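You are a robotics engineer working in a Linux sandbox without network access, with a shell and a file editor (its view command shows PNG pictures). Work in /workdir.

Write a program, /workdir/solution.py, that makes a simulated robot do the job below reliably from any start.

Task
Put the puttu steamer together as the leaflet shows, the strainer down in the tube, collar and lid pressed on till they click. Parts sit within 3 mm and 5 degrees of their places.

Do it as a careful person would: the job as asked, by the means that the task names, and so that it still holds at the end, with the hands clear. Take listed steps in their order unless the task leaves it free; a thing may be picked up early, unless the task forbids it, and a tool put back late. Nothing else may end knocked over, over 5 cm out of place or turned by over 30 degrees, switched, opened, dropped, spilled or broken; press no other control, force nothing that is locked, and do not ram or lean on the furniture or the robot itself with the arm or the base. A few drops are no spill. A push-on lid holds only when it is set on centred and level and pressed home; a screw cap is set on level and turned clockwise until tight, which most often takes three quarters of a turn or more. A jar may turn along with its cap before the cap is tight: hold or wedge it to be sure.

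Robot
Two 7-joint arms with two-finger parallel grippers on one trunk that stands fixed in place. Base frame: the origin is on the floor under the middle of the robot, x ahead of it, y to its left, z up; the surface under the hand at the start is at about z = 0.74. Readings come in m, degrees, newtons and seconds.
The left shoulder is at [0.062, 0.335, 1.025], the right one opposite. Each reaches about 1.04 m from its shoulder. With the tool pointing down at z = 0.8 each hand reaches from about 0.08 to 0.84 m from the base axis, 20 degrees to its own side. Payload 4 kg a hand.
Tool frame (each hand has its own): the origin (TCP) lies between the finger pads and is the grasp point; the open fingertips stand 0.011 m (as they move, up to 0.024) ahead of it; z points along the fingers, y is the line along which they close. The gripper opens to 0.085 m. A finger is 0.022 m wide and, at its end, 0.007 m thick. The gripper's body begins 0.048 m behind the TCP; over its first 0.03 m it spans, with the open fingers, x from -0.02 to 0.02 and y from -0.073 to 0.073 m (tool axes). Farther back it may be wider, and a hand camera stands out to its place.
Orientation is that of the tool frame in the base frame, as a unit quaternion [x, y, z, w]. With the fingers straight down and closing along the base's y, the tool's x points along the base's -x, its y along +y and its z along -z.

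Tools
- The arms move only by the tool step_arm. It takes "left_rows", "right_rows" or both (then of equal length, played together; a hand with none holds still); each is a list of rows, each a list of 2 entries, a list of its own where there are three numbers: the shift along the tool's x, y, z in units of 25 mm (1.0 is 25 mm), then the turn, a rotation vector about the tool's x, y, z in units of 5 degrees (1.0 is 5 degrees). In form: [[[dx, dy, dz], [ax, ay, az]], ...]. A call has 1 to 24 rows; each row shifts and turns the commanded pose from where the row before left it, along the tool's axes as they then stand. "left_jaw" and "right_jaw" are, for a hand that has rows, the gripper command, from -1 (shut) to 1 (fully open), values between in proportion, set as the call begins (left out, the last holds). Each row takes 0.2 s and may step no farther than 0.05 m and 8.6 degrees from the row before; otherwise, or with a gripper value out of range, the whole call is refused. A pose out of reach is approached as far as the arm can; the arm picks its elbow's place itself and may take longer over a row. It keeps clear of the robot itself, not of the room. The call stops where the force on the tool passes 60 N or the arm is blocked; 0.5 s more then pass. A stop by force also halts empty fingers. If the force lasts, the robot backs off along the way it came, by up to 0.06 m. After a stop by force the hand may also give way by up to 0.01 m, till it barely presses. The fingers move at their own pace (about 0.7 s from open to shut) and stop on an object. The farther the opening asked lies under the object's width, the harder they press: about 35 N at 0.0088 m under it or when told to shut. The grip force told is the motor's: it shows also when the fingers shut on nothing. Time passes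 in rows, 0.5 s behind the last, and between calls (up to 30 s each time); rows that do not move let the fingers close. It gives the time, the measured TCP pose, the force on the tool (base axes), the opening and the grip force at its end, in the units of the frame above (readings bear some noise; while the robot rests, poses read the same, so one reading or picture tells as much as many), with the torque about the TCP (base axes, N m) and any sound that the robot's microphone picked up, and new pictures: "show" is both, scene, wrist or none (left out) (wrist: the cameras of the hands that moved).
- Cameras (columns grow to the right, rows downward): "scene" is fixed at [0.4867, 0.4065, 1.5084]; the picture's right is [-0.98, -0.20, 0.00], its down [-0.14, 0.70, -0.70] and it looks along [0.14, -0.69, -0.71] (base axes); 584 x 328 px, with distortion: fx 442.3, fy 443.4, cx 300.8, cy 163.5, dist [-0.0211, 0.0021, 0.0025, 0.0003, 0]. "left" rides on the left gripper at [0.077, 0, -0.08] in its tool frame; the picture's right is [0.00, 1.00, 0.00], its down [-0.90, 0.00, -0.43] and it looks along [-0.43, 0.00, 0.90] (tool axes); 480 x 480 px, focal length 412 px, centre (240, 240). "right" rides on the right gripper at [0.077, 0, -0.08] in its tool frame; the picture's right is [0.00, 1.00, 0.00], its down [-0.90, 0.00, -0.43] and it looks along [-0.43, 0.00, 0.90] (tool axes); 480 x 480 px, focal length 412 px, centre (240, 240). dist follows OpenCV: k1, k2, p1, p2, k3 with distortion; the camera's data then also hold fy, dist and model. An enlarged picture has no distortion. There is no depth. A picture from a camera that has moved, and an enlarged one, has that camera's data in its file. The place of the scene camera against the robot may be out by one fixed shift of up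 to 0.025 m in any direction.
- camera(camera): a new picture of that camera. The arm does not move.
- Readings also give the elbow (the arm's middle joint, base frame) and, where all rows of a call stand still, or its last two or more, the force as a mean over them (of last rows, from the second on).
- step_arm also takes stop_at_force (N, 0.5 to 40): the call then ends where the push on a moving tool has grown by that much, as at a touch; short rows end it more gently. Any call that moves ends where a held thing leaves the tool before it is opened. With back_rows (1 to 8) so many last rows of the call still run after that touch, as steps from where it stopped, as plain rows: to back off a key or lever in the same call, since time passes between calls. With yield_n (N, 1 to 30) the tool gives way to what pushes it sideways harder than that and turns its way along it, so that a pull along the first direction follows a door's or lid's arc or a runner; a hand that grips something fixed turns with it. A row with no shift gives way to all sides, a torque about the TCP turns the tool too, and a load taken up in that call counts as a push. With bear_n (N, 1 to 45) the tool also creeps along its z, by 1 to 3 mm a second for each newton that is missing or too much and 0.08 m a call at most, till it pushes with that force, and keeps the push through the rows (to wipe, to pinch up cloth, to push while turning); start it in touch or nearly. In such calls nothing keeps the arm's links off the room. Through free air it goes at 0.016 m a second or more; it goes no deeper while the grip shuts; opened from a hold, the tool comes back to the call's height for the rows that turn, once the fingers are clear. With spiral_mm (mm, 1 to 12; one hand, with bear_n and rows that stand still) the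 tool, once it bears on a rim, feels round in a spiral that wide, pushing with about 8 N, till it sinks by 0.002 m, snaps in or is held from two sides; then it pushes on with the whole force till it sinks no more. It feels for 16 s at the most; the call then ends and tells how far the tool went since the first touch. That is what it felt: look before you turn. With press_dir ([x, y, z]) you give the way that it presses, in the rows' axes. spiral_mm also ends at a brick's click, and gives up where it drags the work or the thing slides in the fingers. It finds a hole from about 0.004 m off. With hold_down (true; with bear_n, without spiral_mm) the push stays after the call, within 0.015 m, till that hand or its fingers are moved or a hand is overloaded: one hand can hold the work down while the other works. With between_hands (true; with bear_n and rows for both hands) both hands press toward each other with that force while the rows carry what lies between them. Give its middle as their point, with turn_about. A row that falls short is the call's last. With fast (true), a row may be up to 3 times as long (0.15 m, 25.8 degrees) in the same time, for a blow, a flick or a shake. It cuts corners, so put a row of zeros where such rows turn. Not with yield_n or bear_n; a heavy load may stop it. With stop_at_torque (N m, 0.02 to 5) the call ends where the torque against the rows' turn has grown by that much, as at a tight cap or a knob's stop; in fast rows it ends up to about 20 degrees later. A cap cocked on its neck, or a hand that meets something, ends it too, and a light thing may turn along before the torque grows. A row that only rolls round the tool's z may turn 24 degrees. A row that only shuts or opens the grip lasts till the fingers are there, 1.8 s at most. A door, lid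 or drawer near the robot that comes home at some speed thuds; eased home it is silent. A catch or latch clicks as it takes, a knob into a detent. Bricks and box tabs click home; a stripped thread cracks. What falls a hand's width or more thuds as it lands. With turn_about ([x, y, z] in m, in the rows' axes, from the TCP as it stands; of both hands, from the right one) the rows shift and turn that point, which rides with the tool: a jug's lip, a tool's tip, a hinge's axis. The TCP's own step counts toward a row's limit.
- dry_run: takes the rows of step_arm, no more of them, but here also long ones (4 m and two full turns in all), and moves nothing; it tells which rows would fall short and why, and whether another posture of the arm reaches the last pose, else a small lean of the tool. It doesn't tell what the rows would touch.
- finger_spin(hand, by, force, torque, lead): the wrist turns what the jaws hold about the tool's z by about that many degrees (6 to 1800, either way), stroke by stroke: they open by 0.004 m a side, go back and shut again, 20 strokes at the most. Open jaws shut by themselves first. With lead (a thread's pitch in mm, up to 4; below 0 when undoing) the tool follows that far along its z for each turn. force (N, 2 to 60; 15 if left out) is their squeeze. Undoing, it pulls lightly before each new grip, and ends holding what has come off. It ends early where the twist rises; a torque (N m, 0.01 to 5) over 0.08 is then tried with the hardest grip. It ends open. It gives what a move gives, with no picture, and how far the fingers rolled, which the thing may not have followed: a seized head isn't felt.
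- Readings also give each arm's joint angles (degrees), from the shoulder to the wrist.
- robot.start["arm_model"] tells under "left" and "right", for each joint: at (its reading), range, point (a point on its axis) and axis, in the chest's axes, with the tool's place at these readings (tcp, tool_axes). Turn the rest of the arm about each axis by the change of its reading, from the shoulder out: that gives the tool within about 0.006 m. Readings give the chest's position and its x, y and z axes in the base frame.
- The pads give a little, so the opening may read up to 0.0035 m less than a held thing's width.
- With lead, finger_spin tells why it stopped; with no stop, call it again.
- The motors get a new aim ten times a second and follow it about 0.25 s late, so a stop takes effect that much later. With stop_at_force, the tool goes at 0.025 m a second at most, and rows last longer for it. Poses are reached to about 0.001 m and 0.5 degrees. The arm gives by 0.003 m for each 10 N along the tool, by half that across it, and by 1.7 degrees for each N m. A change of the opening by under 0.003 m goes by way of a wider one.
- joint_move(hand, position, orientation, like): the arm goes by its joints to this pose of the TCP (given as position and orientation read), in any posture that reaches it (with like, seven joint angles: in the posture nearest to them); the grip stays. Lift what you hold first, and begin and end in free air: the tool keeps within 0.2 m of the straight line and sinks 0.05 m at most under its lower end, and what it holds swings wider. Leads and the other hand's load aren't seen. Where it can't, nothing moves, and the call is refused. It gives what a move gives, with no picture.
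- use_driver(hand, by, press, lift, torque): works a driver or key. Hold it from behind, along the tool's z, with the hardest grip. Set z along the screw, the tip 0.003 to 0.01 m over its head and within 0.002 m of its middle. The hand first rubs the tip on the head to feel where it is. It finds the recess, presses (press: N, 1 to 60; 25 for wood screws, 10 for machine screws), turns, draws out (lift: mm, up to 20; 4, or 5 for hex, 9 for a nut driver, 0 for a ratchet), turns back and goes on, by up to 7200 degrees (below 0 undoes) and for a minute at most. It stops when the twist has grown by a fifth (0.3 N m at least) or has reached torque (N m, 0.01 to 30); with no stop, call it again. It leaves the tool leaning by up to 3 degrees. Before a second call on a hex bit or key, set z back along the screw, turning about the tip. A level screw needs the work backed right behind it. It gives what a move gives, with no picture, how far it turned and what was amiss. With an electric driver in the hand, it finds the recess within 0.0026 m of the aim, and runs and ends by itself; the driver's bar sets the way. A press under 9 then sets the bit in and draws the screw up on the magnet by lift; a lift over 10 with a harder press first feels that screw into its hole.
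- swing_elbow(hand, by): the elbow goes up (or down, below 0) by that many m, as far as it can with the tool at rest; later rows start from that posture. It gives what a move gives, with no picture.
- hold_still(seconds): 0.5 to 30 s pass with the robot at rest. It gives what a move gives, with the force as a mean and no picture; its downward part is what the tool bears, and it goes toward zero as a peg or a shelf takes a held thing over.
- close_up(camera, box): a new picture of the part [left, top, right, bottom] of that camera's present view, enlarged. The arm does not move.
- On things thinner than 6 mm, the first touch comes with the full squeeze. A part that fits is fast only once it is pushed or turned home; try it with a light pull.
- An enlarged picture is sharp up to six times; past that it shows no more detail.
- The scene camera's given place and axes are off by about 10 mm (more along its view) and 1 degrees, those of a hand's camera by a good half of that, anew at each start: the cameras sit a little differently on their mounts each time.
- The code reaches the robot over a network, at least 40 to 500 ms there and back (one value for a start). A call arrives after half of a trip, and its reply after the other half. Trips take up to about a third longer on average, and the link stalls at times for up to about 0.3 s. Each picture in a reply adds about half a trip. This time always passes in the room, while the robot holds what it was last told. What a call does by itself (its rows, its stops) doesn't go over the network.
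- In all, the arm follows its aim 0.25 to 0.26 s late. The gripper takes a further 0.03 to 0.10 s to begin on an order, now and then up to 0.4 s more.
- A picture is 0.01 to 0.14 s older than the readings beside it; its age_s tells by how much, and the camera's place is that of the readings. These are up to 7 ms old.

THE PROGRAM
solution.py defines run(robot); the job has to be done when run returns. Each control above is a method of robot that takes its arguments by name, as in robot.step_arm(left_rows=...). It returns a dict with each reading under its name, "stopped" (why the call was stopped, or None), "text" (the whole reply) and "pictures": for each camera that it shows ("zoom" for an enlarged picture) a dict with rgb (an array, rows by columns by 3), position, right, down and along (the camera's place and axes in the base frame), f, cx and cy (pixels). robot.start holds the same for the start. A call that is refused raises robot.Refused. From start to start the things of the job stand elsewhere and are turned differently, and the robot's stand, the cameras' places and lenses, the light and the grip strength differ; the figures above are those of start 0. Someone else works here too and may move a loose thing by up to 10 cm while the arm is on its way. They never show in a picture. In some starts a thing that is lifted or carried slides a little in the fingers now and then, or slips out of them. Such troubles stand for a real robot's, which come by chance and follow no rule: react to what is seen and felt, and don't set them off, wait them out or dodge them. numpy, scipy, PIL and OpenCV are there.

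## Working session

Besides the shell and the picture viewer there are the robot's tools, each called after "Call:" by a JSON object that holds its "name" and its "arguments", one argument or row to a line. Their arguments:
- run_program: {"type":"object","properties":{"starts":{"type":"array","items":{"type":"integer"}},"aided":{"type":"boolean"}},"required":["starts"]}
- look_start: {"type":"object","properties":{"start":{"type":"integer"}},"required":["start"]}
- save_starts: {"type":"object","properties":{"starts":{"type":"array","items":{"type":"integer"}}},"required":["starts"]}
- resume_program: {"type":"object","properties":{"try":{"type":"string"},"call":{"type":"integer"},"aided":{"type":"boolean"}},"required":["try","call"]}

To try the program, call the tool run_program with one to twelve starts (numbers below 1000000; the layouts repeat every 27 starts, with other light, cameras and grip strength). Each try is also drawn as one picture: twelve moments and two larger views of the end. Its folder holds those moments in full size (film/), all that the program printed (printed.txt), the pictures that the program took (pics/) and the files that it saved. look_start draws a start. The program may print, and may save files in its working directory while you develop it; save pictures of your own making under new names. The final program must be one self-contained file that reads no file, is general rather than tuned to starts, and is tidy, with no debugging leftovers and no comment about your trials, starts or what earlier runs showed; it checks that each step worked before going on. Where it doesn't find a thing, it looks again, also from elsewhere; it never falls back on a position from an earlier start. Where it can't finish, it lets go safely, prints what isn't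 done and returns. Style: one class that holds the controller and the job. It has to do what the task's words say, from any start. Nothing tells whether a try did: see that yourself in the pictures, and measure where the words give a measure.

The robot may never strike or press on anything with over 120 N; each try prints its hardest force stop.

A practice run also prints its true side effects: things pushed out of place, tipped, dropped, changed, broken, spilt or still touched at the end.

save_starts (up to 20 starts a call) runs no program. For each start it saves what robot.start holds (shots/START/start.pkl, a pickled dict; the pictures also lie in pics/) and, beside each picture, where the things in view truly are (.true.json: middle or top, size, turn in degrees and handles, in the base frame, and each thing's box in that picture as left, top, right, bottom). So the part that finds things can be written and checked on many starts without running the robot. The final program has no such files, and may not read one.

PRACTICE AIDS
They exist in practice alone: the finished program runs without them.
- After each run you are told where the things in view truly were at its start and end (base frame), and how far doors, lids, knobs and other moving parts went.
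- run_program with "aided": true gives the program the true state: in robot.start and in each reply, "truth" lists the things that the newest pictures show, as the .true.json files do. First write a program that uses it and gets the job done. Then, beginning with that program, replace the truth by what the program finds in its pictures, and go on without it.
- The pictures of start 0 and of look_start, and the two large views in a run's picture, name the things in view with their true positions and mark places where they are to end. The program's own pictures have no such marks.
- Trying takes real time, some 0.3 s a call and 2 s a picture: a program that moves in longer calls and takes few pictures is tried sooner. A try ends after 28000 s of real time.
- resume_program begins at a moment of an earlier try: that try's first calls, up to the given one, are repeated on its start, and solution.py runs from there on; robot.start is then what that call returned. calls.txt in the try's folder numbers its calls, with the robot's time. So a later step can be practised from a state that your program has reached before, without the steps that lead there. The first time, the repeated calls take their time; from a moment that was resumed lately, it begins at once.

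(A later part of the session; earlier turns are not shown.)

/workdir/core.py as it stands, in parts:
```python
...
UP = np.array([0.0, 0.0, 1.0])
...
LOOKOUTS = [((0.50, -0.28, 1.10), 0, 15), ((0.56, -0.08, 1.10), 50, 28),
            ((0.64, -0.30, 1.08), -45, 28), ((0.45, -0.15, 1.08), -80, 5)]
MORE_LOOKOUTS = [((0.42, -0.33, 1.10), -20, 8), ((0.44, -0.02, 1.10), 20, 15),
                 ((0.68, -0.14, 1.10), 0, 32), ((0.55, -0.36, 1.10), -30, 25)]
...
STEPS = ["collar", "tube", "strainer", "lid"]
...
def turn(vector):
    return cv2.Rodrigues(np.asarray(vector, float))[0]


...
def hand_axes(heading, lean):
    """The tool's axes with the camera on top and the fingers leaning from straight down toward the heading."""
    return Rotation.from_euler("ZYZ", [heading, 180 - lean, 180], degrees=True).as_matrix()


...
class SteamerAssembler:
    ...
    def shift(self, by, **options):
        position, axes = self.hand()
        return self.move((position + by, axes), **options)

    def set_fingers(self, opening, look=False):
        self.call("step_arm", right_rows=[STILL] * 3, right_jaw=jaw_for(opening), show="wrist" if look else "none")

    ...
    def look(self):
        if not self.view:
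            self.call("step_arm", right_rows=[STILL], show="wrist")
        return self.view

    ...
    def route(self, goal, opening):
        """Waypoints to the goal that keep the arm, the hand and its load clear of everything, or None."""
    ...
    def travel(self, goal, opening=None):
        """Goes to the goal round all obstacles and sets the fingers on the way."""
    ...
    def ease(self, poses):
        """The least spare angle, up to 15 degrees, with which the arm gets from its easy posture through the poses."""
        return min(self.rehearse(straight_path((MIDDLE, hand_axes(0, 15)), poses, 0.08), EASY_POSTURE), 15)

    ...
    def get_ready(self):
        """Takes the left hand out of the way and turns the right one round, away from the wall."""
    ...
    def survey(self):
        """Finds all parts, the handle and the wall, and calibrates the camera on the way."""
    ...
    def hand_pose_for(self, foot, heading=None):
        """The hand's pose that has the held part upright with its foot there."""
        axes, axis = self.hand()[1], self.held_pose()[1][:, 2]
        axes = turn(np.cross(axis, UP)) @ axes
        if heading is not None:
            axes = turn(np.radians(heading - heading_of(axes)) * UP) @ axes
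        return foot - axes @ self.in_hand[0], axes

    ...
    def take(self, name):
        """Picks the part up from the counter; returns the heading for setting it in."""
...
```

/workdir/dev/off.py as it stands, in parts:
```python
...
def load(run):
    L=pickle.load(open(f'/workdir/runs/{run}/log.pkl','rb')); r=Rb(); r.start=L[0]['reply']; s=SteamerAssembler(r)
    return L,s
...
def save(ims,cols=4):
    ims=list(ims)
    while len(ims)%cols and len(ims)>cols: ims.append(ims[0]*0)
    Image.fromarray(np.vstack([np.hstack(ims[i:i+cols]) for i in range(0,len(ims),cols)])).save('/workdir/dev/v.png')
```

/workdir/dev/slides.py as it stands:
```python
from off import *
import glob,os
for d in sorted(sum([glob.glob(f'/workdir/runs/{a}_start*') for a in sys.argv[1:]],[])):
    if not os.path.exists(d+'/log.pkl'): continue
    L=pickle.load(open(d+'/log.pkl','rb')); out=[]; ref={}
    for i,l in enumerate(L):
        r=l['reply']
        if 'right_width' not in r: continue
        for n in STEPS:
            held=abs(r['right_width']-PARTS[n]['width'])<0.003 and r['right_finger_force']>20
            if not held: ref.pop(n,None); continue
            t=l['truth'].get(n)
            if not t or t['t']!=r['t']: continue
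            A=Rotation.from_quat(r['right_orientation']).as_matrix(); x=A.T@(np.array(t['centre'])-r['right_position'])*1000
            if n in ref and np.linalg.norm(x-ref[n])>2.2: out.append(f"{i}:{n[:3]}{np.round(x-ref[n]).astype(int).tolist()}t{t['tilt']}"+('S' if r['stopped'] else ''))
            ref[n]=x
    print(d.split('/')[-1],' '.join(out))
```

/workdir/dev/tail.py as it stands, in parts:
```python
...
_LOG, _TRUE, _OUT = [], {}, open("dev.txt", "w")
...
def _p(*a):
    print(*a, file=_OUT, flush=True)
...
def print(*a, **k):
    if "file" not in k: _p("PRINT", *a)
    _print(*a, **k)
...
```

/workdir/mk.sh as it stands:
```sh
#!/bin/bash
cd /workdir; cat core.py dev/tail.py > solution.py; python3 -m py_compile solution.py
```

Call:
{"name": "run_program", "arguments": {
  "starts": [0,4,6,7,9,10,11,12,13,18,22,23],
  "aided": true
}}

```text
start 0: the program ran to its end; ended at 158 s after 61 calls; force stops 0; side effects: none; picture: runs/015_start0/film.png
truly, at the start (base frame, m): round-bellied steamer pot middle [0.662, -0.197, 0.795], turned -96.0 degrees; steamer tube middle [0.701, -0.034, 0.817], turned 52.0 degrees; long-stemmed strainer middle [0.553, -0.022, 0.801], turned 170.0 degrees; red rubber collar middle [0.609, -0.411, 0.752], turned 132.0 degrees; black-knobbed steamer lid middle [0.777, -0.36, 0.759], turned 12.0 degrees; brass ball stem middle [0.624, 0.068, 0.779], turned 90.0 degrees; flat brass ring middle [0.604, 0.158, 0.747], turned -90.0 degrees; tall vase stem middle [0.644, 0.248, 0.785], turned 90.0 degrees; pointed brass finial middle [0.579, 0.343, 0.772], turned 90.0 degrees
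truly, at the end (base frame, m): round-bellied steamer pot middle [0.662, -0.197, 0.795], turned -96.0 degrees; steamer tube middle [0.625, -0.174, 0.922], turned 68.0 degrees; long-stemmed strainer middle [0.625, -0.175, 0.927], turned -173.0 degrees; red rubber collar middle [0.625, -0.173, 0.85], turned 179.0 degrees; black-knobbed steamer lid middle [0.625, -0.174, 1.005], turned -33.0 degrees; pointed brass finial middle [0.579, 0.343, 0.772], turned 90.0 degrees; tall vase stem middle [0.644, 0.248, 0.785], turned 90.0 degrees; brass lamp foot middle [0.704, 0.373, 0.778], turned 90.0 degrees; flat brass ring middle [0.604, 0.158, 0.747], turned -90.0 degrees; cotton wick middle [0.749, 0.22, 0.761], turned 90.0 degrees

start 4: the program ran to its end; ended at 166 s after 61 calls; force stops 0; side effects: none; picture: runs/015_start4/film.png
truly, at the start (base frame, m): round-bellied steamer pot middle [0.681, -0.191, 0.795], turned -94.0 degrees; steamer tube middle [0.758, -0.038, 0.817], turned -3.0 degrees; long-stemmed strainer middle [0.671, -0.02, 0.801], turned -148.0 degrees; red rubber collar middle [0.477, -0.289, 0.752], turned 53.0 degrees; black-knobbed steamer lid middle [0.723, -0.37, 0.759], turned -15.0 degrees; brass ball stem middle [0.674, 0.068, 0.779], turned 90.0 degrees; flat brass ring middle [0.654, 0.158, 0.747], turned -90.0 degrees; tall vase stem middle [0.694, 0.248, 0.785], turned 90.0 degrees
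truly, at the end (base frame, m): round-bellied steamer pot middle [0.681, -0.191, 0.795], turned -94.0 degrees; steamer tube middle [0.643, -0.168, 0.922], turned 12.0 degrees; long-stemmed strainer middle [0.642, -0.168, 0.927], turned -132.0 degrees; red rubber collar middle [0.643, -0.169, 0.85], turned 69.0 degrees; black-knobbed steamer lid middle [0.643, -0.169, 1.005], turned 2.0 degrees; pointed brass finial middle [0.629, 0.343, 0.772], turned 90.0 degrees; tall vase stem middle [0.694, 0.248, 0.785], turned 90.0 degrees; brass bell collar middle [0.644, 0.503, 0.75], turned -90.0 degrees; brass lamp foot middle [0.754, 0.373, 0.778], turned 90.0 degrees; flat brass ring middle [0.654, 0.158, 0.747], turned -90.0 degrees

start 6: the program ran to its end; ended at 190 s after 66 calls; force stops 0; side effects: none; picture: runs/015_start6/film.png
truly, at the start (base frame, m): round-bellied steamer pot middle [0.635, -0.254, 0.795], turned -90.0 degrees; steamer tube middle [0.407, -0.35, 0.817], turned -149.0 degrees; long-stemmed strainer middle [0.711, -0.115, 0.801], turned -164.0 degrees; red rubber collar middle [0.533, -0.443, 0.752], turned 135.0 degrees; black-knobbed steamer lid middle [0.688, -0.44, 0.759], turned 132.0 degrees; brass ball stem middle [0.574, 0.018, 0.779], turned 90.0 degrees; flat brass ring middle [0.554, 0.108, 0.747], turned -90.0 degrees; tall vase stem middle [0.594, 0.198, 0.785], turned 90.0 degrees; cotton wick middle [0.699, 0.026, 0.761], turned -129.0 degrees
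truly, at the end (base frame, m): round-bellied steamer pot middle [0.635, -0.254, 0.795], turned -90.0 degrees; steamer tube middle [0.595, -0.235, 0.922], turned -140.0 degrees; long-stemmed strainer middle [0.596, -0.234, 0.927], turned -155.0 degrees; red rubber collar middle [0.595, -0.235, 0.85], turned 145.0 degrees; black-knobbed steamer lid middle [0.595, -0.235, 1.005], turned 142.0 degrees; tall vase stem middle [0.594, 0.198, 0.785], turned 90.0 degrees; flat brass ring middle [0.554, 0.108, 0.747], turned -90.0 degrees

start 7: the program ran to its end; ended at 188 s after 66 calls; force stops 0; side effects: none; picture: runs/015_start7/film.png
truly, at the start (base frame, m): round-bellied steamer pot middle [0.68, -0.244, 0.795], turned -100.0 degrees; steamer tube middle [0.717, -0.072, 0.817], turned 164.0 degrees; long-stemmed strainer middle [0.474, -0.123, 0.801], turned -18.0 degrees; red rubber collar middle [0.444, -0.319, 0.752], turned -170.0 degrees; black-knobbed steamer lid middle [0.663, -0.461, 0.759], turned 18.0 degrees; brass ball stem middle [0.624, 0.018, 0.779], turned 90.0 degrees
truly, at the end (base frame, m): round-bellied steamer pot middle [0.679, -0.244, 0.795], turned -99.0 degrees; steamer tube middle [0.643, -0.219, 0.922], turned 176.0 degrees; long-stemmed strainer middle [0.643, -0.218, 0.927], turned -7.0 degrees; red rubber collar middle [0.643, -0.219, 0.85], turned 172.0 degrees; black-knobbed steamer lid middle [0.643, -0.219, 1.005], turned 44.0 degrees; pointed brass finial middle [0.579, 0.293, 0.772], turned 90.0 degrees; tall vase stem middle [0.644, 0.198, 0.785], turned 90.0 degrees; brass lamp foot middle [0.704, 0.323, 0.778], turned 90.0 degrees; flat brass ring middle [0.604, 0.108, 0.747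], turned -90.0 degrees

start 9: the program ran to its end; ended at 592 s after 146 calls; force stops 0; side effects: none; picture: runs/015_start9/film.png
truly, at the start (base frame, m): round-bellied steamer pot middle [0.639, -0.202, 0.795], turned -89.0 degrees; steamer tube middle [0.611, -0.043, 0.817], turned -154.0 degrees; long-stemmed strainer middle [0.466, -0.096, 0.801], turned 38.0 degrees; red rubber collar middle [0.343, -0.263, 0.752], turned 78.0 degrees; black-knobbed steamer lid middle [0.573, -0.375, 0.759], turned -152.0 degrees; brass ball stem middle [0.574, 0.068, 0.779], turned 90.0 degrees; flat brass ring middle [0.554, 0.158, 0.747], turned -90.0 degrees; cotton wick middle [0.699, 0.076, 0.761], turned -129.0 degrees; cotton wick middle [0.699, 0.124, 0.761], turned -176.0 degrees; tall vase stem middle [0.594, 0.248, 0.785], turned 90.0 degrees; cotton wick middle [0.699, 0.172, 0.761], turned 137.0 degrees; cotton wick middle [0.749, 0.076, 0.761], turned 59.0 degrees; cotton wick middle [0.749, 0.124, 0.761], turned 12.0 degrees; steel wick tray middle [0.724, 0.148, 0.744], turned -90.0 degrees; cotton wick middle [0.699, 0.22, 0.761], turned 90.0 degrees; cotton wick middle [0.749, 0.172, 0.761], turned -35.0 degrees
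truly, at the end (base frame, m): round-bellied steamer pot middle [0.639, -0.202, 0.795], turned -89.0 degrees; steamer tube middle [0.6, -0.184, 0.922], turned -138.0 degrees; long-stemmed strainer middle [0.6, -0.185, 0.927], turned 54.0 degrees; red rubber collar middle [0.599, -0.184, 0.85], turned -178.0 degrees; black-knobbed steamer lid middle [0.536, -0.449, 0.76], turned 166.0 degrees; pointed brass finial middle [0.529, 0.343, 0.772], turned 90.0 degrees; tall vase stem middle [0.594, 0.248, 0.785], turned 90.0 degrees; brass bell collar middle [0.544, 0.503, 0.75], turned -90.0 degrees; brass lamp foot middle [0.654, 0.373, 0.778], turned 90.0 degrees; flat brass ring middle [0.554, 0.158, 0.747], turned -90.0 degrees; cotton wick middle [0.699, 0.22, 0.761], turned 90.0 degrees; cotton wick middle [0.699, 0.172, 0.761], turned 137.0 degrees; brass ball stem middle [0.574, 0.068, 0.779], turned 90.0 degrees; cotton wick middle [0.749, 0.22, 0.761], turned -82.0 degrees
the lid slipped out of the fingers
the lid was not found
the lid was not found
the lid was not found
the lid was not found
the lid was not found
giving up on the lid
not done: lid

start 10: the program ran to its end; ended at 178 s after 60 calls; force stops 0; side effects: none; picture: runs/015_start10/film.png
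truly, at the start (base frame, m): round-bellied steamer pot middle [0.625, -0.197, 0.795], turned -92.0 degrees; steamer tube middle [0.66, -0.037, 0.817], turned 129.0 degrees; long-stemmed strainer middle [0.335, -0.125, 0.801], turned -20.0 degrees; red rubber collar middle [0.516, -0.393, 0.752], turned 132.0 degrees; black-knobbed steamer lid middle [0.432, -0.259, 0.759], turned 20.0 degrees; brass ball stem middle [0.574, 0.068, 0.779], turned 90.0 degrees; flat brass ring middle [0.554, 0.158, 0.747], turned -90.0 degrees; cotton wick middle [0.699, 0.076, 0.761], turned -129.0 degrees; cotton wick middle [0.699, 0.124, 0.761], turned -176.0 degrees; tall vase stem middle [0.594, 0.248, 0.785], turned 90.0 degrees; cotton wick middle [0.749, 0.076, 0.761], turned 59.0 degrees; cotton wick middle [0.699, 0.172, 0.761], turned 137.0 degrees; cotton wick middle [0.749, 0.124, 0.761], turned 12.0 degrees; steel wick tray middle [0.724, 0.148, 0.744], turned -90.0 degrees; cotton wick middle [0.699, 0.22, 0.761], turned 90.0 degrees; cotton wick middle [0.749, 0.172, 0.761], turned -35.0 degrees
truly, at the end (base frame, m): round-bellied steamer pot middle [0.624, -0.197, 0.795], turned -92.0 degrees; steamer tube middle [0.585, -0.176, 0.922], turned 141.0 degrees; red rubber collar middle [0.586, -0.176, 0.85], turned -167.0 degrees; black-knobbed steamer lid middle [0.585, -0.176, 1.005], turned 97.0 degrees; pointed brass finial middle [0.529, 0.343, 0.772], turned 90.0 degrees; tall vase stem middle [0.594, 0.248, 0.785], turned 90.0 degrees; brass lamp foot middle [0.654, 0.373, 0.778], turned 90.0 degrees; flat brass ring middle [0.554, 0.158, 0.747], turned -90.0 degrees; cotton wick middle [0.699, 0.22, 0.761], turned 90.0 degrees; cotton wick middle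 [0.699, 0.172, 0.761], turned 137.0 degrees; brass ball stem middle [0.574, 0.068, 0.779], turned 90.0 degrees; cotton wick middle [0.749, 0.22, 0.761], turned -82.0 degrees

start 11: the program ran to its end; ended at 333 s after 97 calls; force stops 0; side effects: none; picture: runs/015_start11/film.png
truly, at the start (base frame, m): round-bellied steamer pot middle [0.598, -0.194, 0.795], turned -86.0 degrees; steamer tube middle [0.407, -0.004, 0.817], turned 144.0 degrees; long-stemmed strainer middle [0.584, -0.025, 0.801], turned -85.0 degrees; red rubber collar middle [0.4, -0.37, 0.752], turned 12.0 degrees; black-knobbed steamer lid middle [0.623, -0.377, 0.759], turned 100.0 degrees; brass ball stem middle [0.574, 0.068, 0.779], turned 90.0 degrees; flat brass ring middle [0.554, 0.158, 0.747], turned -90.0 degrees
truly, at the end (base frame, m): round-bellied steamer pot middle [0.598, -0.194, 0.795], turned -86.0 degrees; steamer tube middle [0.557, -0.177, 0.922], turned 163.0 degrees; long-stemmed strainer middle [0.644, 0.057, 0.756], turned -15.0 degrees; red rubber collar middle [0.557, -0.178, 0.85], turned 29.0 degrees; black-knobbed steamer lid middle [0.623, -0.377, 0.759], turned 100.0 degrees; tall vase stem middle [0.594, 0.248, 0.785], turned 90.0 degrees; brass lamp foot middle [0.654, 0.373, 0.778], turned 90.0 degrees; flat brass ring middle [0.554, 0.158, 0.747], turned -90.0 degrees; cotton wick middle [0.699, 0.22, 0.761], turned 90.0 degrees; cotton wick middle [0.699, 0.172, 0.761], turned 137.0 degrees; brass ball stem middle [0.574, 0.068, 0.779], turned 90.0 degrees; cotton wick middle [0.749, 0.22, 0.761], turned -82.0 degrees
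the tube slipped out of the fingers
the strainer slipped out of the fingers
the strainer was not found
the strainer was not found
the strainer was not found
the strainer was not found
the strainer was not found
giving up on the strainer
not done: strainer, lid

start 12: the program ran to its end; ended at 173 s after 63 calls; force stops 0; side effects: none; picture: runs/015_start12/film.png
truly, at the start (base frame, m): round-bellied steamer pot middle [0.624, -0.2, 0.795], turned -86.0 degrees; steamer tube middle [0.691, -0.055, 0.817], turned 89.0 degrees; long-stemmed strainer middle [0.561, -0.026, 0.801], turned -54.0 degrees; red rubber collar middle [0.369, -0.268, 0.752], turned -126.0 degrees; black-knobbed steamer lid middle [0.4, -0.125, 0.759], turned 139.0 degrees; brass ball stem middle [0.574, 0.068, 0.779], turned 90.0 degrees; flat brass ring middle [0.554, 0.158, 0.747], turned -90.0 degrees; tall vase stem middle [0.594, 0.248, 0.785], turned 90.0 degrees; cotton wick middle [0.699, 0.076, 0.761], turned -129.0 degrees; cotton wick middle [0.699, 0.124, 0.761], turned -176.0 degrees; cotton wick middle [0.699, 0.172, 0.761], turned 137.0 degrees; pointed brass finial middle [0.529, 0.343, 0.772], turned 90.0 degrees
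truly, at the end (base frame, m): round-bellied steamer pot middle [0.623, -0.2, 0.795], turned -86.0 degrees; steamer tube middle [0.582, -0.184, 0.922], turned 106.0 degrees; long-stemmed strainer middle [0.583, -0.184, 0.927], turned -38.0 degrees; red rubber collar middle [0.582, -0.184, 0.85], turned 12.0 degrees; black-knobbed steamer lid middle [0.582, -0.184, 1.005], turned -160.0 degrees; pointed brass finial middle [0.529, 0.343, 0.772], turned 90.0 degrees; tall vase stem middle [0.594, 0.248, 0.785], turned 90.0 degrees; brass lamp foot middle [0.654, 0.373, 0.778], turned 90.0 degrees; flat brass ring middle [0.554, 0.158, 0.747], turned -90.0 degrees; cotton wick middle [0.699, 0.22, 0.761], turned 90.0 degrees; cotton wick middle [0.699, 0.172, 0.761], turned 137.0 degrees; brass ball stem middle [0.574, 0.068, 0.779], turned 90.0 degrees; cotton wick middle [0.749, 0.22, 0.761], turned -82.0 degrees

start 13: the program ran to its end; ended at 182 s after 67 calls; force stops 0; side effects: none; picture: runs/015_start13/film.png
truly, at the start (base frame, m): round-bellied steamer pot middle [0.592, -0.164, 0.795], turned -180.0 degrees; steamer tube middle [0.407, -0.08, 0.817], turned -86.0 degrees; long-stemmed strainer middle [0.529, 0.004, 0.801], turned 1.0 degrees; red rubber collar middle [0.406, -0.307, 0.752], turned 47.0 degrees; black-knobbed steamer lid middle [0.621, -0.348, 0.759], turned 84.0 degrees; brass ball stem middle [0.574, 0.068, 0.779], turned 90.0 degrees; flat brass ring middle [0.554, 0.158, 0.747], turned -90.0 degrees
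truly, at the end (base frame, m): round-bellied steamer pot middle [0.592, -0.164, 0.795], turned -180.0 degrees; steamer tube middle [0.61, -0.124, 0.922], turned -64.0 degrees; long-stemmed strainer middle [0.61, -0.123, 0.927], turned 22.0 degrees; red rubber collar middle [0.61, -0.124, 0.85], turned 159.0 degrees; black-knobbed steamer lid middle [0.61, -0.124, 1.005], turned 105.0 degrees; tall vase stem middle [0.594, 0.248, 0.785], turned 90.0 degrees; brass lamp foot middle [0.654, 0.373, 0.778], turned 90.0 degrees; flat brass ring middle [0.554, 0.158, 0.747], turned -90.0 degrees; cotton wick middle [0.699, 0.22, 0.761], turned 90.0 degrees; cotton wick middle [0.699, 0.172, 0.761], turned 137.0 degrees; brass ball stem middle [0.574, 0.068, 0.779], turned 90.0 degrees; cotton wick middle [0.749, 0.22, 0.761], turned -82.0 degrees

start 18: the program ran to its end; ended at 163 s after 56 calls; force stops 0; side effects: none; picture: runs/015_start18/film.png
truly, at the start (base frame, m): round-bellied steamer pot middle [0.469, -0.129, 0.795], turned 83.0 degrees; steamer tube middle [0.706, -0.162, 0.817], turned -122.0 degrees; long-stemmed strainer middle [0.497, -0.412, 0.801], turned -111.0 degrees; red rubber collar middle [0.482, -0.299, 0.752], turned 89.0 degrees; black-knobbed steamer lid middle [0.687, -0.267, 0.759], turned -15.0 degrees; brass ball stem middle [0.574, 0.068, 0.779], turned 90.0 degrees; cotton wick middle [0.699, 0.076, 0.761], turned -129.0 degrees; flat brass ring middle [0.554, 0.158, 0.747], turned -90.0 degrees; cotton wick middle [0.699, 0.124, 0.761], turned -176.0 degrees; cotton wick middle [0.749, 0.076, 0.761], turned 59.0 degrees; tall vase stem middle [0.594, 0.248, 0.785], turned 90.0 degrees; cotton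 wick middle [0.699, 0.172, 0.761], turned 137.0 degrees; cotton wick middle [0.749, 0.124, 0.761], turned 12.0 degrees; steel wick tray middle [0.724, 0.148, 0.744], turned -90.0 degrees; cotton wick middle [0.749, 0.172, 0.761], turned -35.0 degrees; cotton wick middle [0.699, 0.22, 0.761], turned 90.0 degrees
truly, at the end (base frame, m): round-bellied steamer pot middle [0.469, -0.129, 0.795], turned 83.0 degrees; steamer tube middle [0.506, -0.152, 0.922], turned -99.0 degrees; red rubber collar middle [0.506, -0.153, 0.85], turned 171.0 degrees; black-knobbed steamer lid middle [0.506, -0.152, 1.005], turned 8.0 degrees; pointed brass finial middle [0.529, 0.343, 0.772], turned 90.0 degrees; tall vase stem middle [0.594, 0.248, 0.785], turned 90.0 degrees; brass bell collar middle [0.544, 0.503, 0.75], turned -90.0 degrees; brass lamp foot middle [0.654, 0.373, 0.778], turned 90.0 degrees; flat brass ring middle [0.554, 0.158, 0.747], turned -90.0 degrees; cotton wick middle [0.699, 0.22, 0.761], turned 90.0 degrees; cotton wick middle [0.699, 0.172, 0.761], turned 137.0 degrees; brass ball stem middle [0.574, 0.068, 0.779], turned 90.0 degrees; cotton wick middle [0.749, 0.22, 0.761], turned -82.0 degrees

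start 22: the program ran to its end; ended at 157 s after 59 calls; force stops 0; side effects: none; picture: runs/015_start22/film.png
truly, at the start (base frame, m): round-bellied steamer pot middle [0.733, -0.225, 0.795], turned -93.0 degrees; steamer tube middle [0.582, -0.025, 0.817], turned 19.0 degrees; long-stemmed strainer middle [0.516, -0.187, 0.801], turned -45.0 degrees; red rubber collar middle [0.507, -0.335, 0.752], turned 89.0 degrees; black-knobbed steamer lid middle [0.814, -0.039, 0.759], turned -81.0 degrees; brass ball stem middle [0.674, 0.068, 0.779], turned 90.0 degrees; flat brass ring middle [0.654, 0.158, 0.747], turned -90.0 degrees; tall vase stem middle [0.694, 0.248, 0.785], turned 90.0 degrees; pointed brass finial middle [0.629, 0.343, 0.772], turned 90.0 degrees
truly, at the end (base frame, m): round-bellied steamer pot middle [0.733, -0.225, 0.795], turned -93.0 degrees; steamer tube middle [0.694, -0.204, 0.922], turned 30.0 degrees; long-stemmed strainer middle [0.694, -0.203, 0.927], turned -34.0 degrees; black-knobbed steamer lid middle [0.694, -0.204, 1.005], turned -84.0 degrees; pointed brass finial middle [0.629, 0.343, 0.772], turned 90.0 degrees; tall vase stem middle [0.694, 0.248, 0.785], turned 90.0 degrees; brass lamp foot middle [0.754, 0.373, 0.778], turned 90.0 degrees; flat brass ring middle [0.654, 0.158, 0.747], turned -90.0 degrees

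start 23: the program ran to its end; ended at 217 s after 76 calls; force stops 0; side effects: none; picture: runs/015_start23/film.png
truly, at the start (base frame, m): round-bellied steamer pot middle [0.596, -0.182, 0.795], turned -91.0 degrees; steamer tube middle [0.714, -0.018, 0.817], turned -130.0 degrees; long-stemmed strainer middle [0.579, -0.03, 0.801], turned -53.0 degrees; red rubber collar middle [0.513, -0.39, 0.752], turned 172.0 degrees; black-knobbed steamer lid middle [0.626, -0.419, 0.759], turned -109.0 degrees; brass ball stem middle [0.574, 0.068, 0.779], turned 90.0 degrees; flat brass ring middle [0.554, 0.158, 0.747], turned -90.0 degrees; tall vase stem middle [0.594, 0.248, 0.785], turned 90.0 degrees; cotton wick middle [0.699, 0.076, 0.761], turned -129.0 degrees; cotton wick middle [0.699, 0.124, 0.761], turned -176.0 degrees; cotton wick middle [0.699, 0.172, 0.761], turned 137.0 degrees; pointed brass finial middle [0.529, 0.343, 0.772], turned 90.0 degrees; cotton wick middle [0.699, 0.22, 0.761], turned 90.0 degrees; cotton wick middle [0.749, 0.076, 0.761], turned 59.0 degrees; steel wick tray middle [0.724, 0.148, 0.744], turned -90.0 degrees; cotton wick middle [0.749, 0.124, 0.761], turned 12.0 degrees
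truly, at the end (base frame, m): round-bellied steamer pot middle [0.596, -0.182, 0.795], turned -91.0 degrees; steamer tube middle [0.557, -0.162, 0.922], turned -127.0 degrees; long-stemmed strainer middle [0.557, -0.163, 0.927], turned -29.0 degrees; red rubber collar middle [0.557, -0.162, 0.85], turned 171.0 degrees; black-knobbed steamer lid middle [0.557, -0.162, 1.005], turned -36.0 degrees; pointed brass finial middle [0.529, 0.343, 0.772], turned 90.0 degrees; tall vase stem middle [0.594, 0.248, 0.785], turned 90.0 degrees; brass bell collar middle [0.544, 0.503, 0.75], turned -90.0 degrees; brass lamp foot middle [0.654, 0.373, 0.778], turned 90.0 degrees; flat brass ring middle [0.554, 0.158, 0.747], turned -90.0 degrees; cotton wick middle [0.699, 0.22, 0.761], turned 90.0 degrees; cotton wick middle [0.699, 0.172, 0.761], turned 137.0 degrees; brass ball stem middle [0.574, 0.068, 0.779], turned 90.0 degrees; cotton wick middle [0.749, 0.22, 0.761], turned -82.0 degrees
the lid slipped out of the fingers
```

```bash
cd /workdir; python3 dev/sum.py 015 | cut -c1-420; cd dev; python3 slides.py 015; cd ..; for r in 9 11 23; do n=$(grep -B3 "slipped" runs/015_start$r/dev.txt | grep -o '^\[[0-9]*' | tr -d '['); echo "== $r"; grep -B4 "slipped" runs/015_start$r/dev.txt | sed 's/  */ /g' | cut -c1-230; tail -1 runs/015_start$r/dev.txt; done
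```

```text
0 OK  |COL-30/15 17:snap in-1.1 |TUB0/10 in-0.1 |STR0/10 in0.1 |LID60/10 57:pop 58:snap, snap in-0.4
4 OK  |COL0/5 18:snap in0.6 |TUB0/15 in0.3 |STR0/10 in0.5 |LID0/10 58:snap in-0.2
6 OK  |COL0/10 21:snap in0.9 |TUB0/10 push in0.2 |STR0/10 48:pop 49:snap in-0.1 |LID0/10 63:snap in-0.9
7 OK  |COL-75/10 10:loc-col-None |COL-75/10 11:loc-col-80.9 |COL30/10 22:snap in-0.4 |TUB0/10 in-0.2 |STR0/10 47:pop 48:snap in-1.4 |LID-15/10 62:pop 63:snap, snap in-0.3
9 BAD |COL-120/10 10:loc-col-60.5 |COL-90/10 20:snap in-0.1 |TUB0/10 in0.4 |STR0/10 in-1.4 |LID0/10 55:thud 55:!the lid slipped out of the fingers 56:unseen 64:search |LID0/15 65:loc-lid-None 73:search |LID0/15 74:loc-lid-None 82:!the lid was not found 83:unseen 91:!the lid was not found 92:unseen 100:!the lid was not found 101:unseen 109:!the lid was not found 110:unseen 118:search |LID0/15 119:loc-lid-None 127:sear
10 OK  |COL-45/10 17:snap in-0.2 |TUB0/10 push in-0.1 |STR0/10 in-1.3 |LID-60/10 56:pop 57:snap in-0.7 58:snap
11 BAD |COL0/0 18:snap in0.1 |TUB0/10 26:!the tube slipped out of the fingers 27:unseen 33:search |TUB0/10 in-0.4 |STR0/10 51:!the strainer slipped out of the fingers 52:unseen 60:!the strainer was not found 61:unseen 69:!the strainer was not found 70:unseen 78:!the strainer was not found 79:unseen 87:!the strainer was not found 88:unseen 96:!the strainer was not found 96:!giving up on the strainer 97:!not done: stra
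12 OK  |COL-105/10 10:loc-col-51.6 |COL-120/15 20:snap in-1.0 |TUB0/10 push in0.3 |STR0/10 in-1.6 |LID-45/10 60:snap in-0.3
13 OK  |COL-90/10 18:snap in-0.5 |TUB0/10 in15.6 push in0.6 |STR0/10 in-0.8 |LID0/10 64:snap in-0.4
18 OK  |COL-60/10 17:snap in-0.1 |TUB0/10 in-0.1 |STR-15/10 in-0.9 |LID0/10 52:pop 53:snap, snap in-0.2
22 OK  |COL30/10 17:snap in-0.2 |TUB0/10 in-0.2 |STR0/15 in-0.9 |LID15/20 56:snap, pop in-0.4 57:snap
23 OK  |COL15/10 in6.6 23:snap press20 |TUB15/10 29:loc-tub-None push in0.4 |STR0/10 in-1.2 |LID-60/25 59:!the lid slipped out of the fingers 60:unseen 63:search |LID-75/40 73:snap in0.9
015_start0 
015_start10 26:tub[1, -1, 2]t1
015_start11 14:col[1, 0, 8]t1 41:tub[-2, -1, 7]t1
015_start12 
015_start13 
015_start18 
015_start22 
015_start23 
015_start4 
015_start6 
015_start7 
015_start9 
== 9
[54] t=160.8 rows=6 p=[ 570.7 -374.9 839.2] F=[0.6 0.6 0.5] w=23.1 
 check_hold [-6.6 -0.2 48.3] foot [ 572.1 -374.2 789.3] tilt 1.9 | err [-1.5 0.7 -1.2] tt 0 m [95 49] sh [53 60] 
 route [ 570 -374 1108] [ 555 -287 1108] [ 540 -199 1108] [ 540 -199 1108] 
[55] t=163.4 rows=16 p=[ 571.2 -374.8 1092.5] F=[-1. 2.1 2. ] w=0.0 STOP stopped in row 8 (right hand): the held thing left the tool; the commanded pose is now the measured one heard: thud
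PRINT the lid slipped out of the fingers
END {'pot': ([0.639, -0.202, 0.795], 0), 'tube': ([0.6, -0.184, 0.922], 0), 'strainer': ([0.6, -0.185, 0.927], 0), 'collar': ([0.599, -0.184, 0.85], 0), 'lid': ([0.536, -0.449, 0.76], 133)}
== 11
[24] t=71.4 rows=11 saf=4 p=[404.6 -2.7 891. ] F=[-0.5 -0.1 -0.2] w=80.5 
 locate tube off 0.2 foot [406.2 -3.9 739.7] tilt 0.0 | err [-0.8 0.1 0.2] tt 0 
[25] t=73.5 rows=3 jaw=-1.0 p=[404.8 -2.2 891.4] F=[-0.6 -0.5 -0.4] w=57.2 
[26] t=75.9 rows=6 p=[405.8 -2.4 942.4] F=[-0.3 -0.4 0. ] w=0.0 STOP stopped in row 6 (right hand): the held thing left the tool; the commanded pose is now the measured one
PRINT the tube slipped out of the fingers
--
[49] t=147.4 rows=9 saf=4 p=[580.6 -25.7 876.4] F=[0.3 0.9 0.4] w=45.4 
 locate strainer off 0.4 foot [583.7 -24.2 739.6] tilt 0.0 | err [-0.3 0.8 -0.4] tt 0 
[50] t=149.5 rows=3 jaw=-1.0 p=[580.6 -25.6 876.5] F=[0.5 0.4 0.5] w=13.4 
[51] t=152.0 rows=6 p=[578.8 -26.5 926. ] F=[ 0.3 -0.3 0.2] w=0.0 STOP stopped in row 6 (right hand): the held thing left the tool; the commanded pose is now the measured one
PRINT the strainer slipped out of the fingers
END {'pot': ([0.598, -0.194, 0.795], 0), 'tube': ([0.557, -0.177, 0.922], 0), 'strainer': ([0.644, 0.057, 0.756], 99), 'collar': ([0.557, -0.178, 0.85], 0), 'lid': ([0.623, -0.377, 0.759], 0)}
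== 23
[58] t=165.1 rows=6 p=[ 622.4 -412.9 839.1] F=[-0.3 -0.4 -0.2] w=22.5 
 check_hold [-14.2 0.4 48.4] foot [ 626. -420.7 787.5] tilt 1.0 | err [-0.2 -0.4 -1. ] tt 0 m [95 70] sh [52 57] 
 route [ 622 -414 1109] [ 544 -304 1109] [ 466 -193 1109] [ 466 -193 1109] 
[59] t=167.2 rows=20 p=[ 624.4 -410.7 1056.3] F=[-0.2 -1.3 0.4] w=0.1 STOP stopped in row 7 (right hand): the held thing left the tool; the commanded pose is now the measured one
PRINT the lid slipped out of the fingers
END {'pot': ([0.596, -0.182, 0.795], 0), 'tube': ([0.557, -0.162, 0.922], 0), 'strainer': ([0.557, -0.163, 0.927], 0), 'collar': ([0.557, -0.162, 0.85], 0), 'lid': ([0.557, -0.162, 1.005], 0)}
```

```bash
cd /workdir/dev; cat > t14.py <<'EOF'
from off import *
ims=[]
for run,name,idx in [('015_start9','lid',(57,59,60,65)),('015_start11','strainer',(53,54,58,59))]:
    L,s=load(run)
    print(L[-1]['truth'][name])
    for i in idx: ims.append(L[i]['pic']['rgb'])
save(ims,4)
EOF
python3 t14.py
```

```text
{'name': 'black-knobbed steamer lid', 'centre': [0.536, -0.449, 0.76], 'size': [0.066, 0.066, 0.039], 'yaw': 166.0, 'tilt': 133, 'foot_top_z': [0.713, 0.808], 't': 591.7}
{'name': 'long-stemmed strainer', 'centre': [0.644, 0.057, 0.756], 'size': [0.05, 0.05, 0.122], 'yaw': -15.0, 'tilt': 99, 'foot_top_z': [0.713, 0.799], 't': 333.0}
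```

View /workdir/dev/v.png

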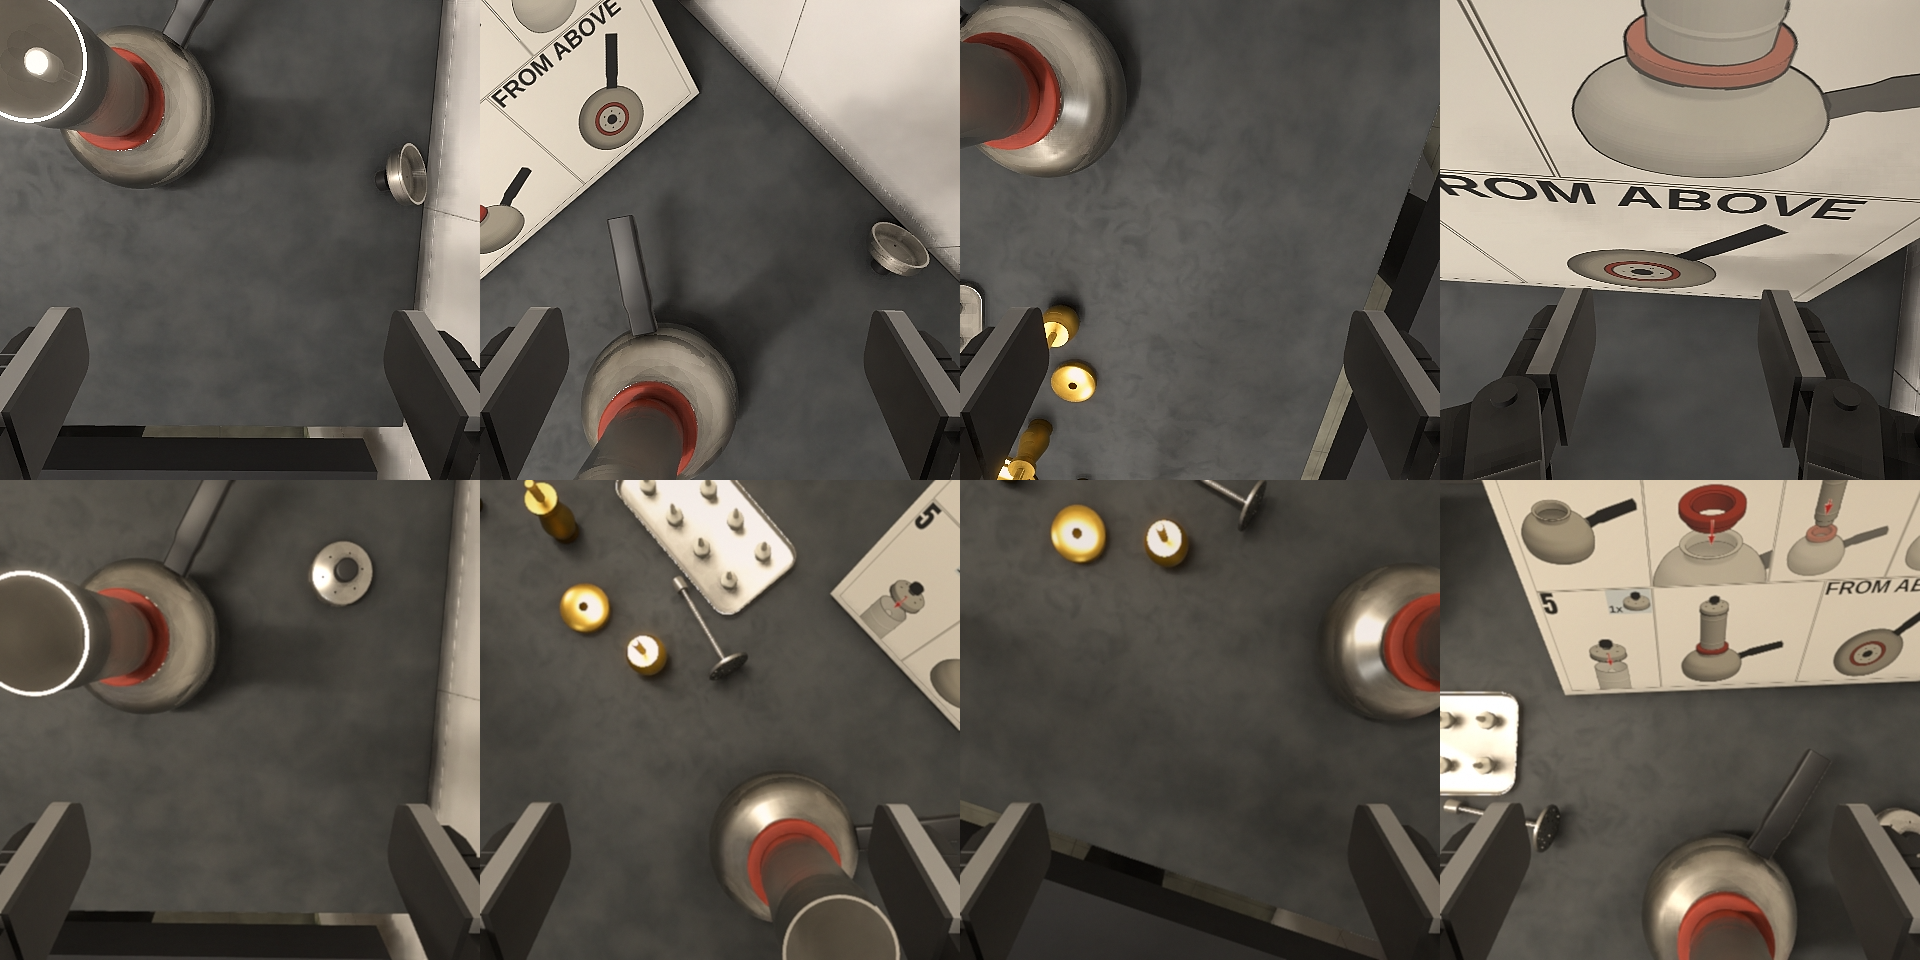

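```bash
cd /workdir; cat > dev/exp4.py <<'EOF'
def _assemble(s):
    s.get_ready(); s.survey()
    rng = np.random.default_rng(int(s.places["pot"][0] * 1e5))
    for name, h, tilt in (("lid", 0.16, 70), ("collar", 0.14, 75), ("strainer", 0.05, 18), ("tube", 0.04, 26)):
        try:
            s.take(name)
            foot = s.places[name] + h * UP
            foot[:2] += 0.25 * (np.array([0.48, -0.28]) - foot[:2])
            for _ in range(10):
                p, a = s.hand_pose_for(foot)
                d = rng.uniform(0, 6.28)
                goal = (p, turn(np.radians(tilt) * np.array([np.cos(d), np.sin(d), 0])) @ a)
                if s.ease([goal]) > 8 and s.route(goal, 0.085): break
            s.travel(goal)
            s.held = None; s.set_fingers(0.085); s.places.pop(name); s.shift(0.05 * UP)
        except Setback as e:
            print(e); s.held = None
    _p("LOOK")
    for (x, y, z), heading, lean in LOOKOUTS + MORE_LOOKOUTS:
        s.travel((np.array([x, y, z]), hand_axes(heading, lean)), 0.085); s.look()
    _p("CLOSE")
    for name in STEPS:
        c = np.array(_TRUE[name]["centre"]); c[2] = 0.88
        try: s.travel((c - (0.02, 0, 0), hand_axes(rng.uniform(-60, 60), 12)), 0.085); s.look(); _p("CLOSEUP", name)
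        except Setback as e: print(e)
SteamerAssembler.assemble = _assemble
EOF
cat > mkx.sh <<'EOF'
#!/bin/bash
cd /workdir; python3 - "$1" <<'EOT'
import sys
open('solution.py','w').write(open('core.py').read()+open('dev/tail.py').read().replace('#EXTRA#',open(sys.argv[1]).read()))
EOT
python3 -m py_compile solution.py
EOF
chmod +x mkx.sh; ./mkx.sh dev/exp4.py
```

```text
(no output)
```

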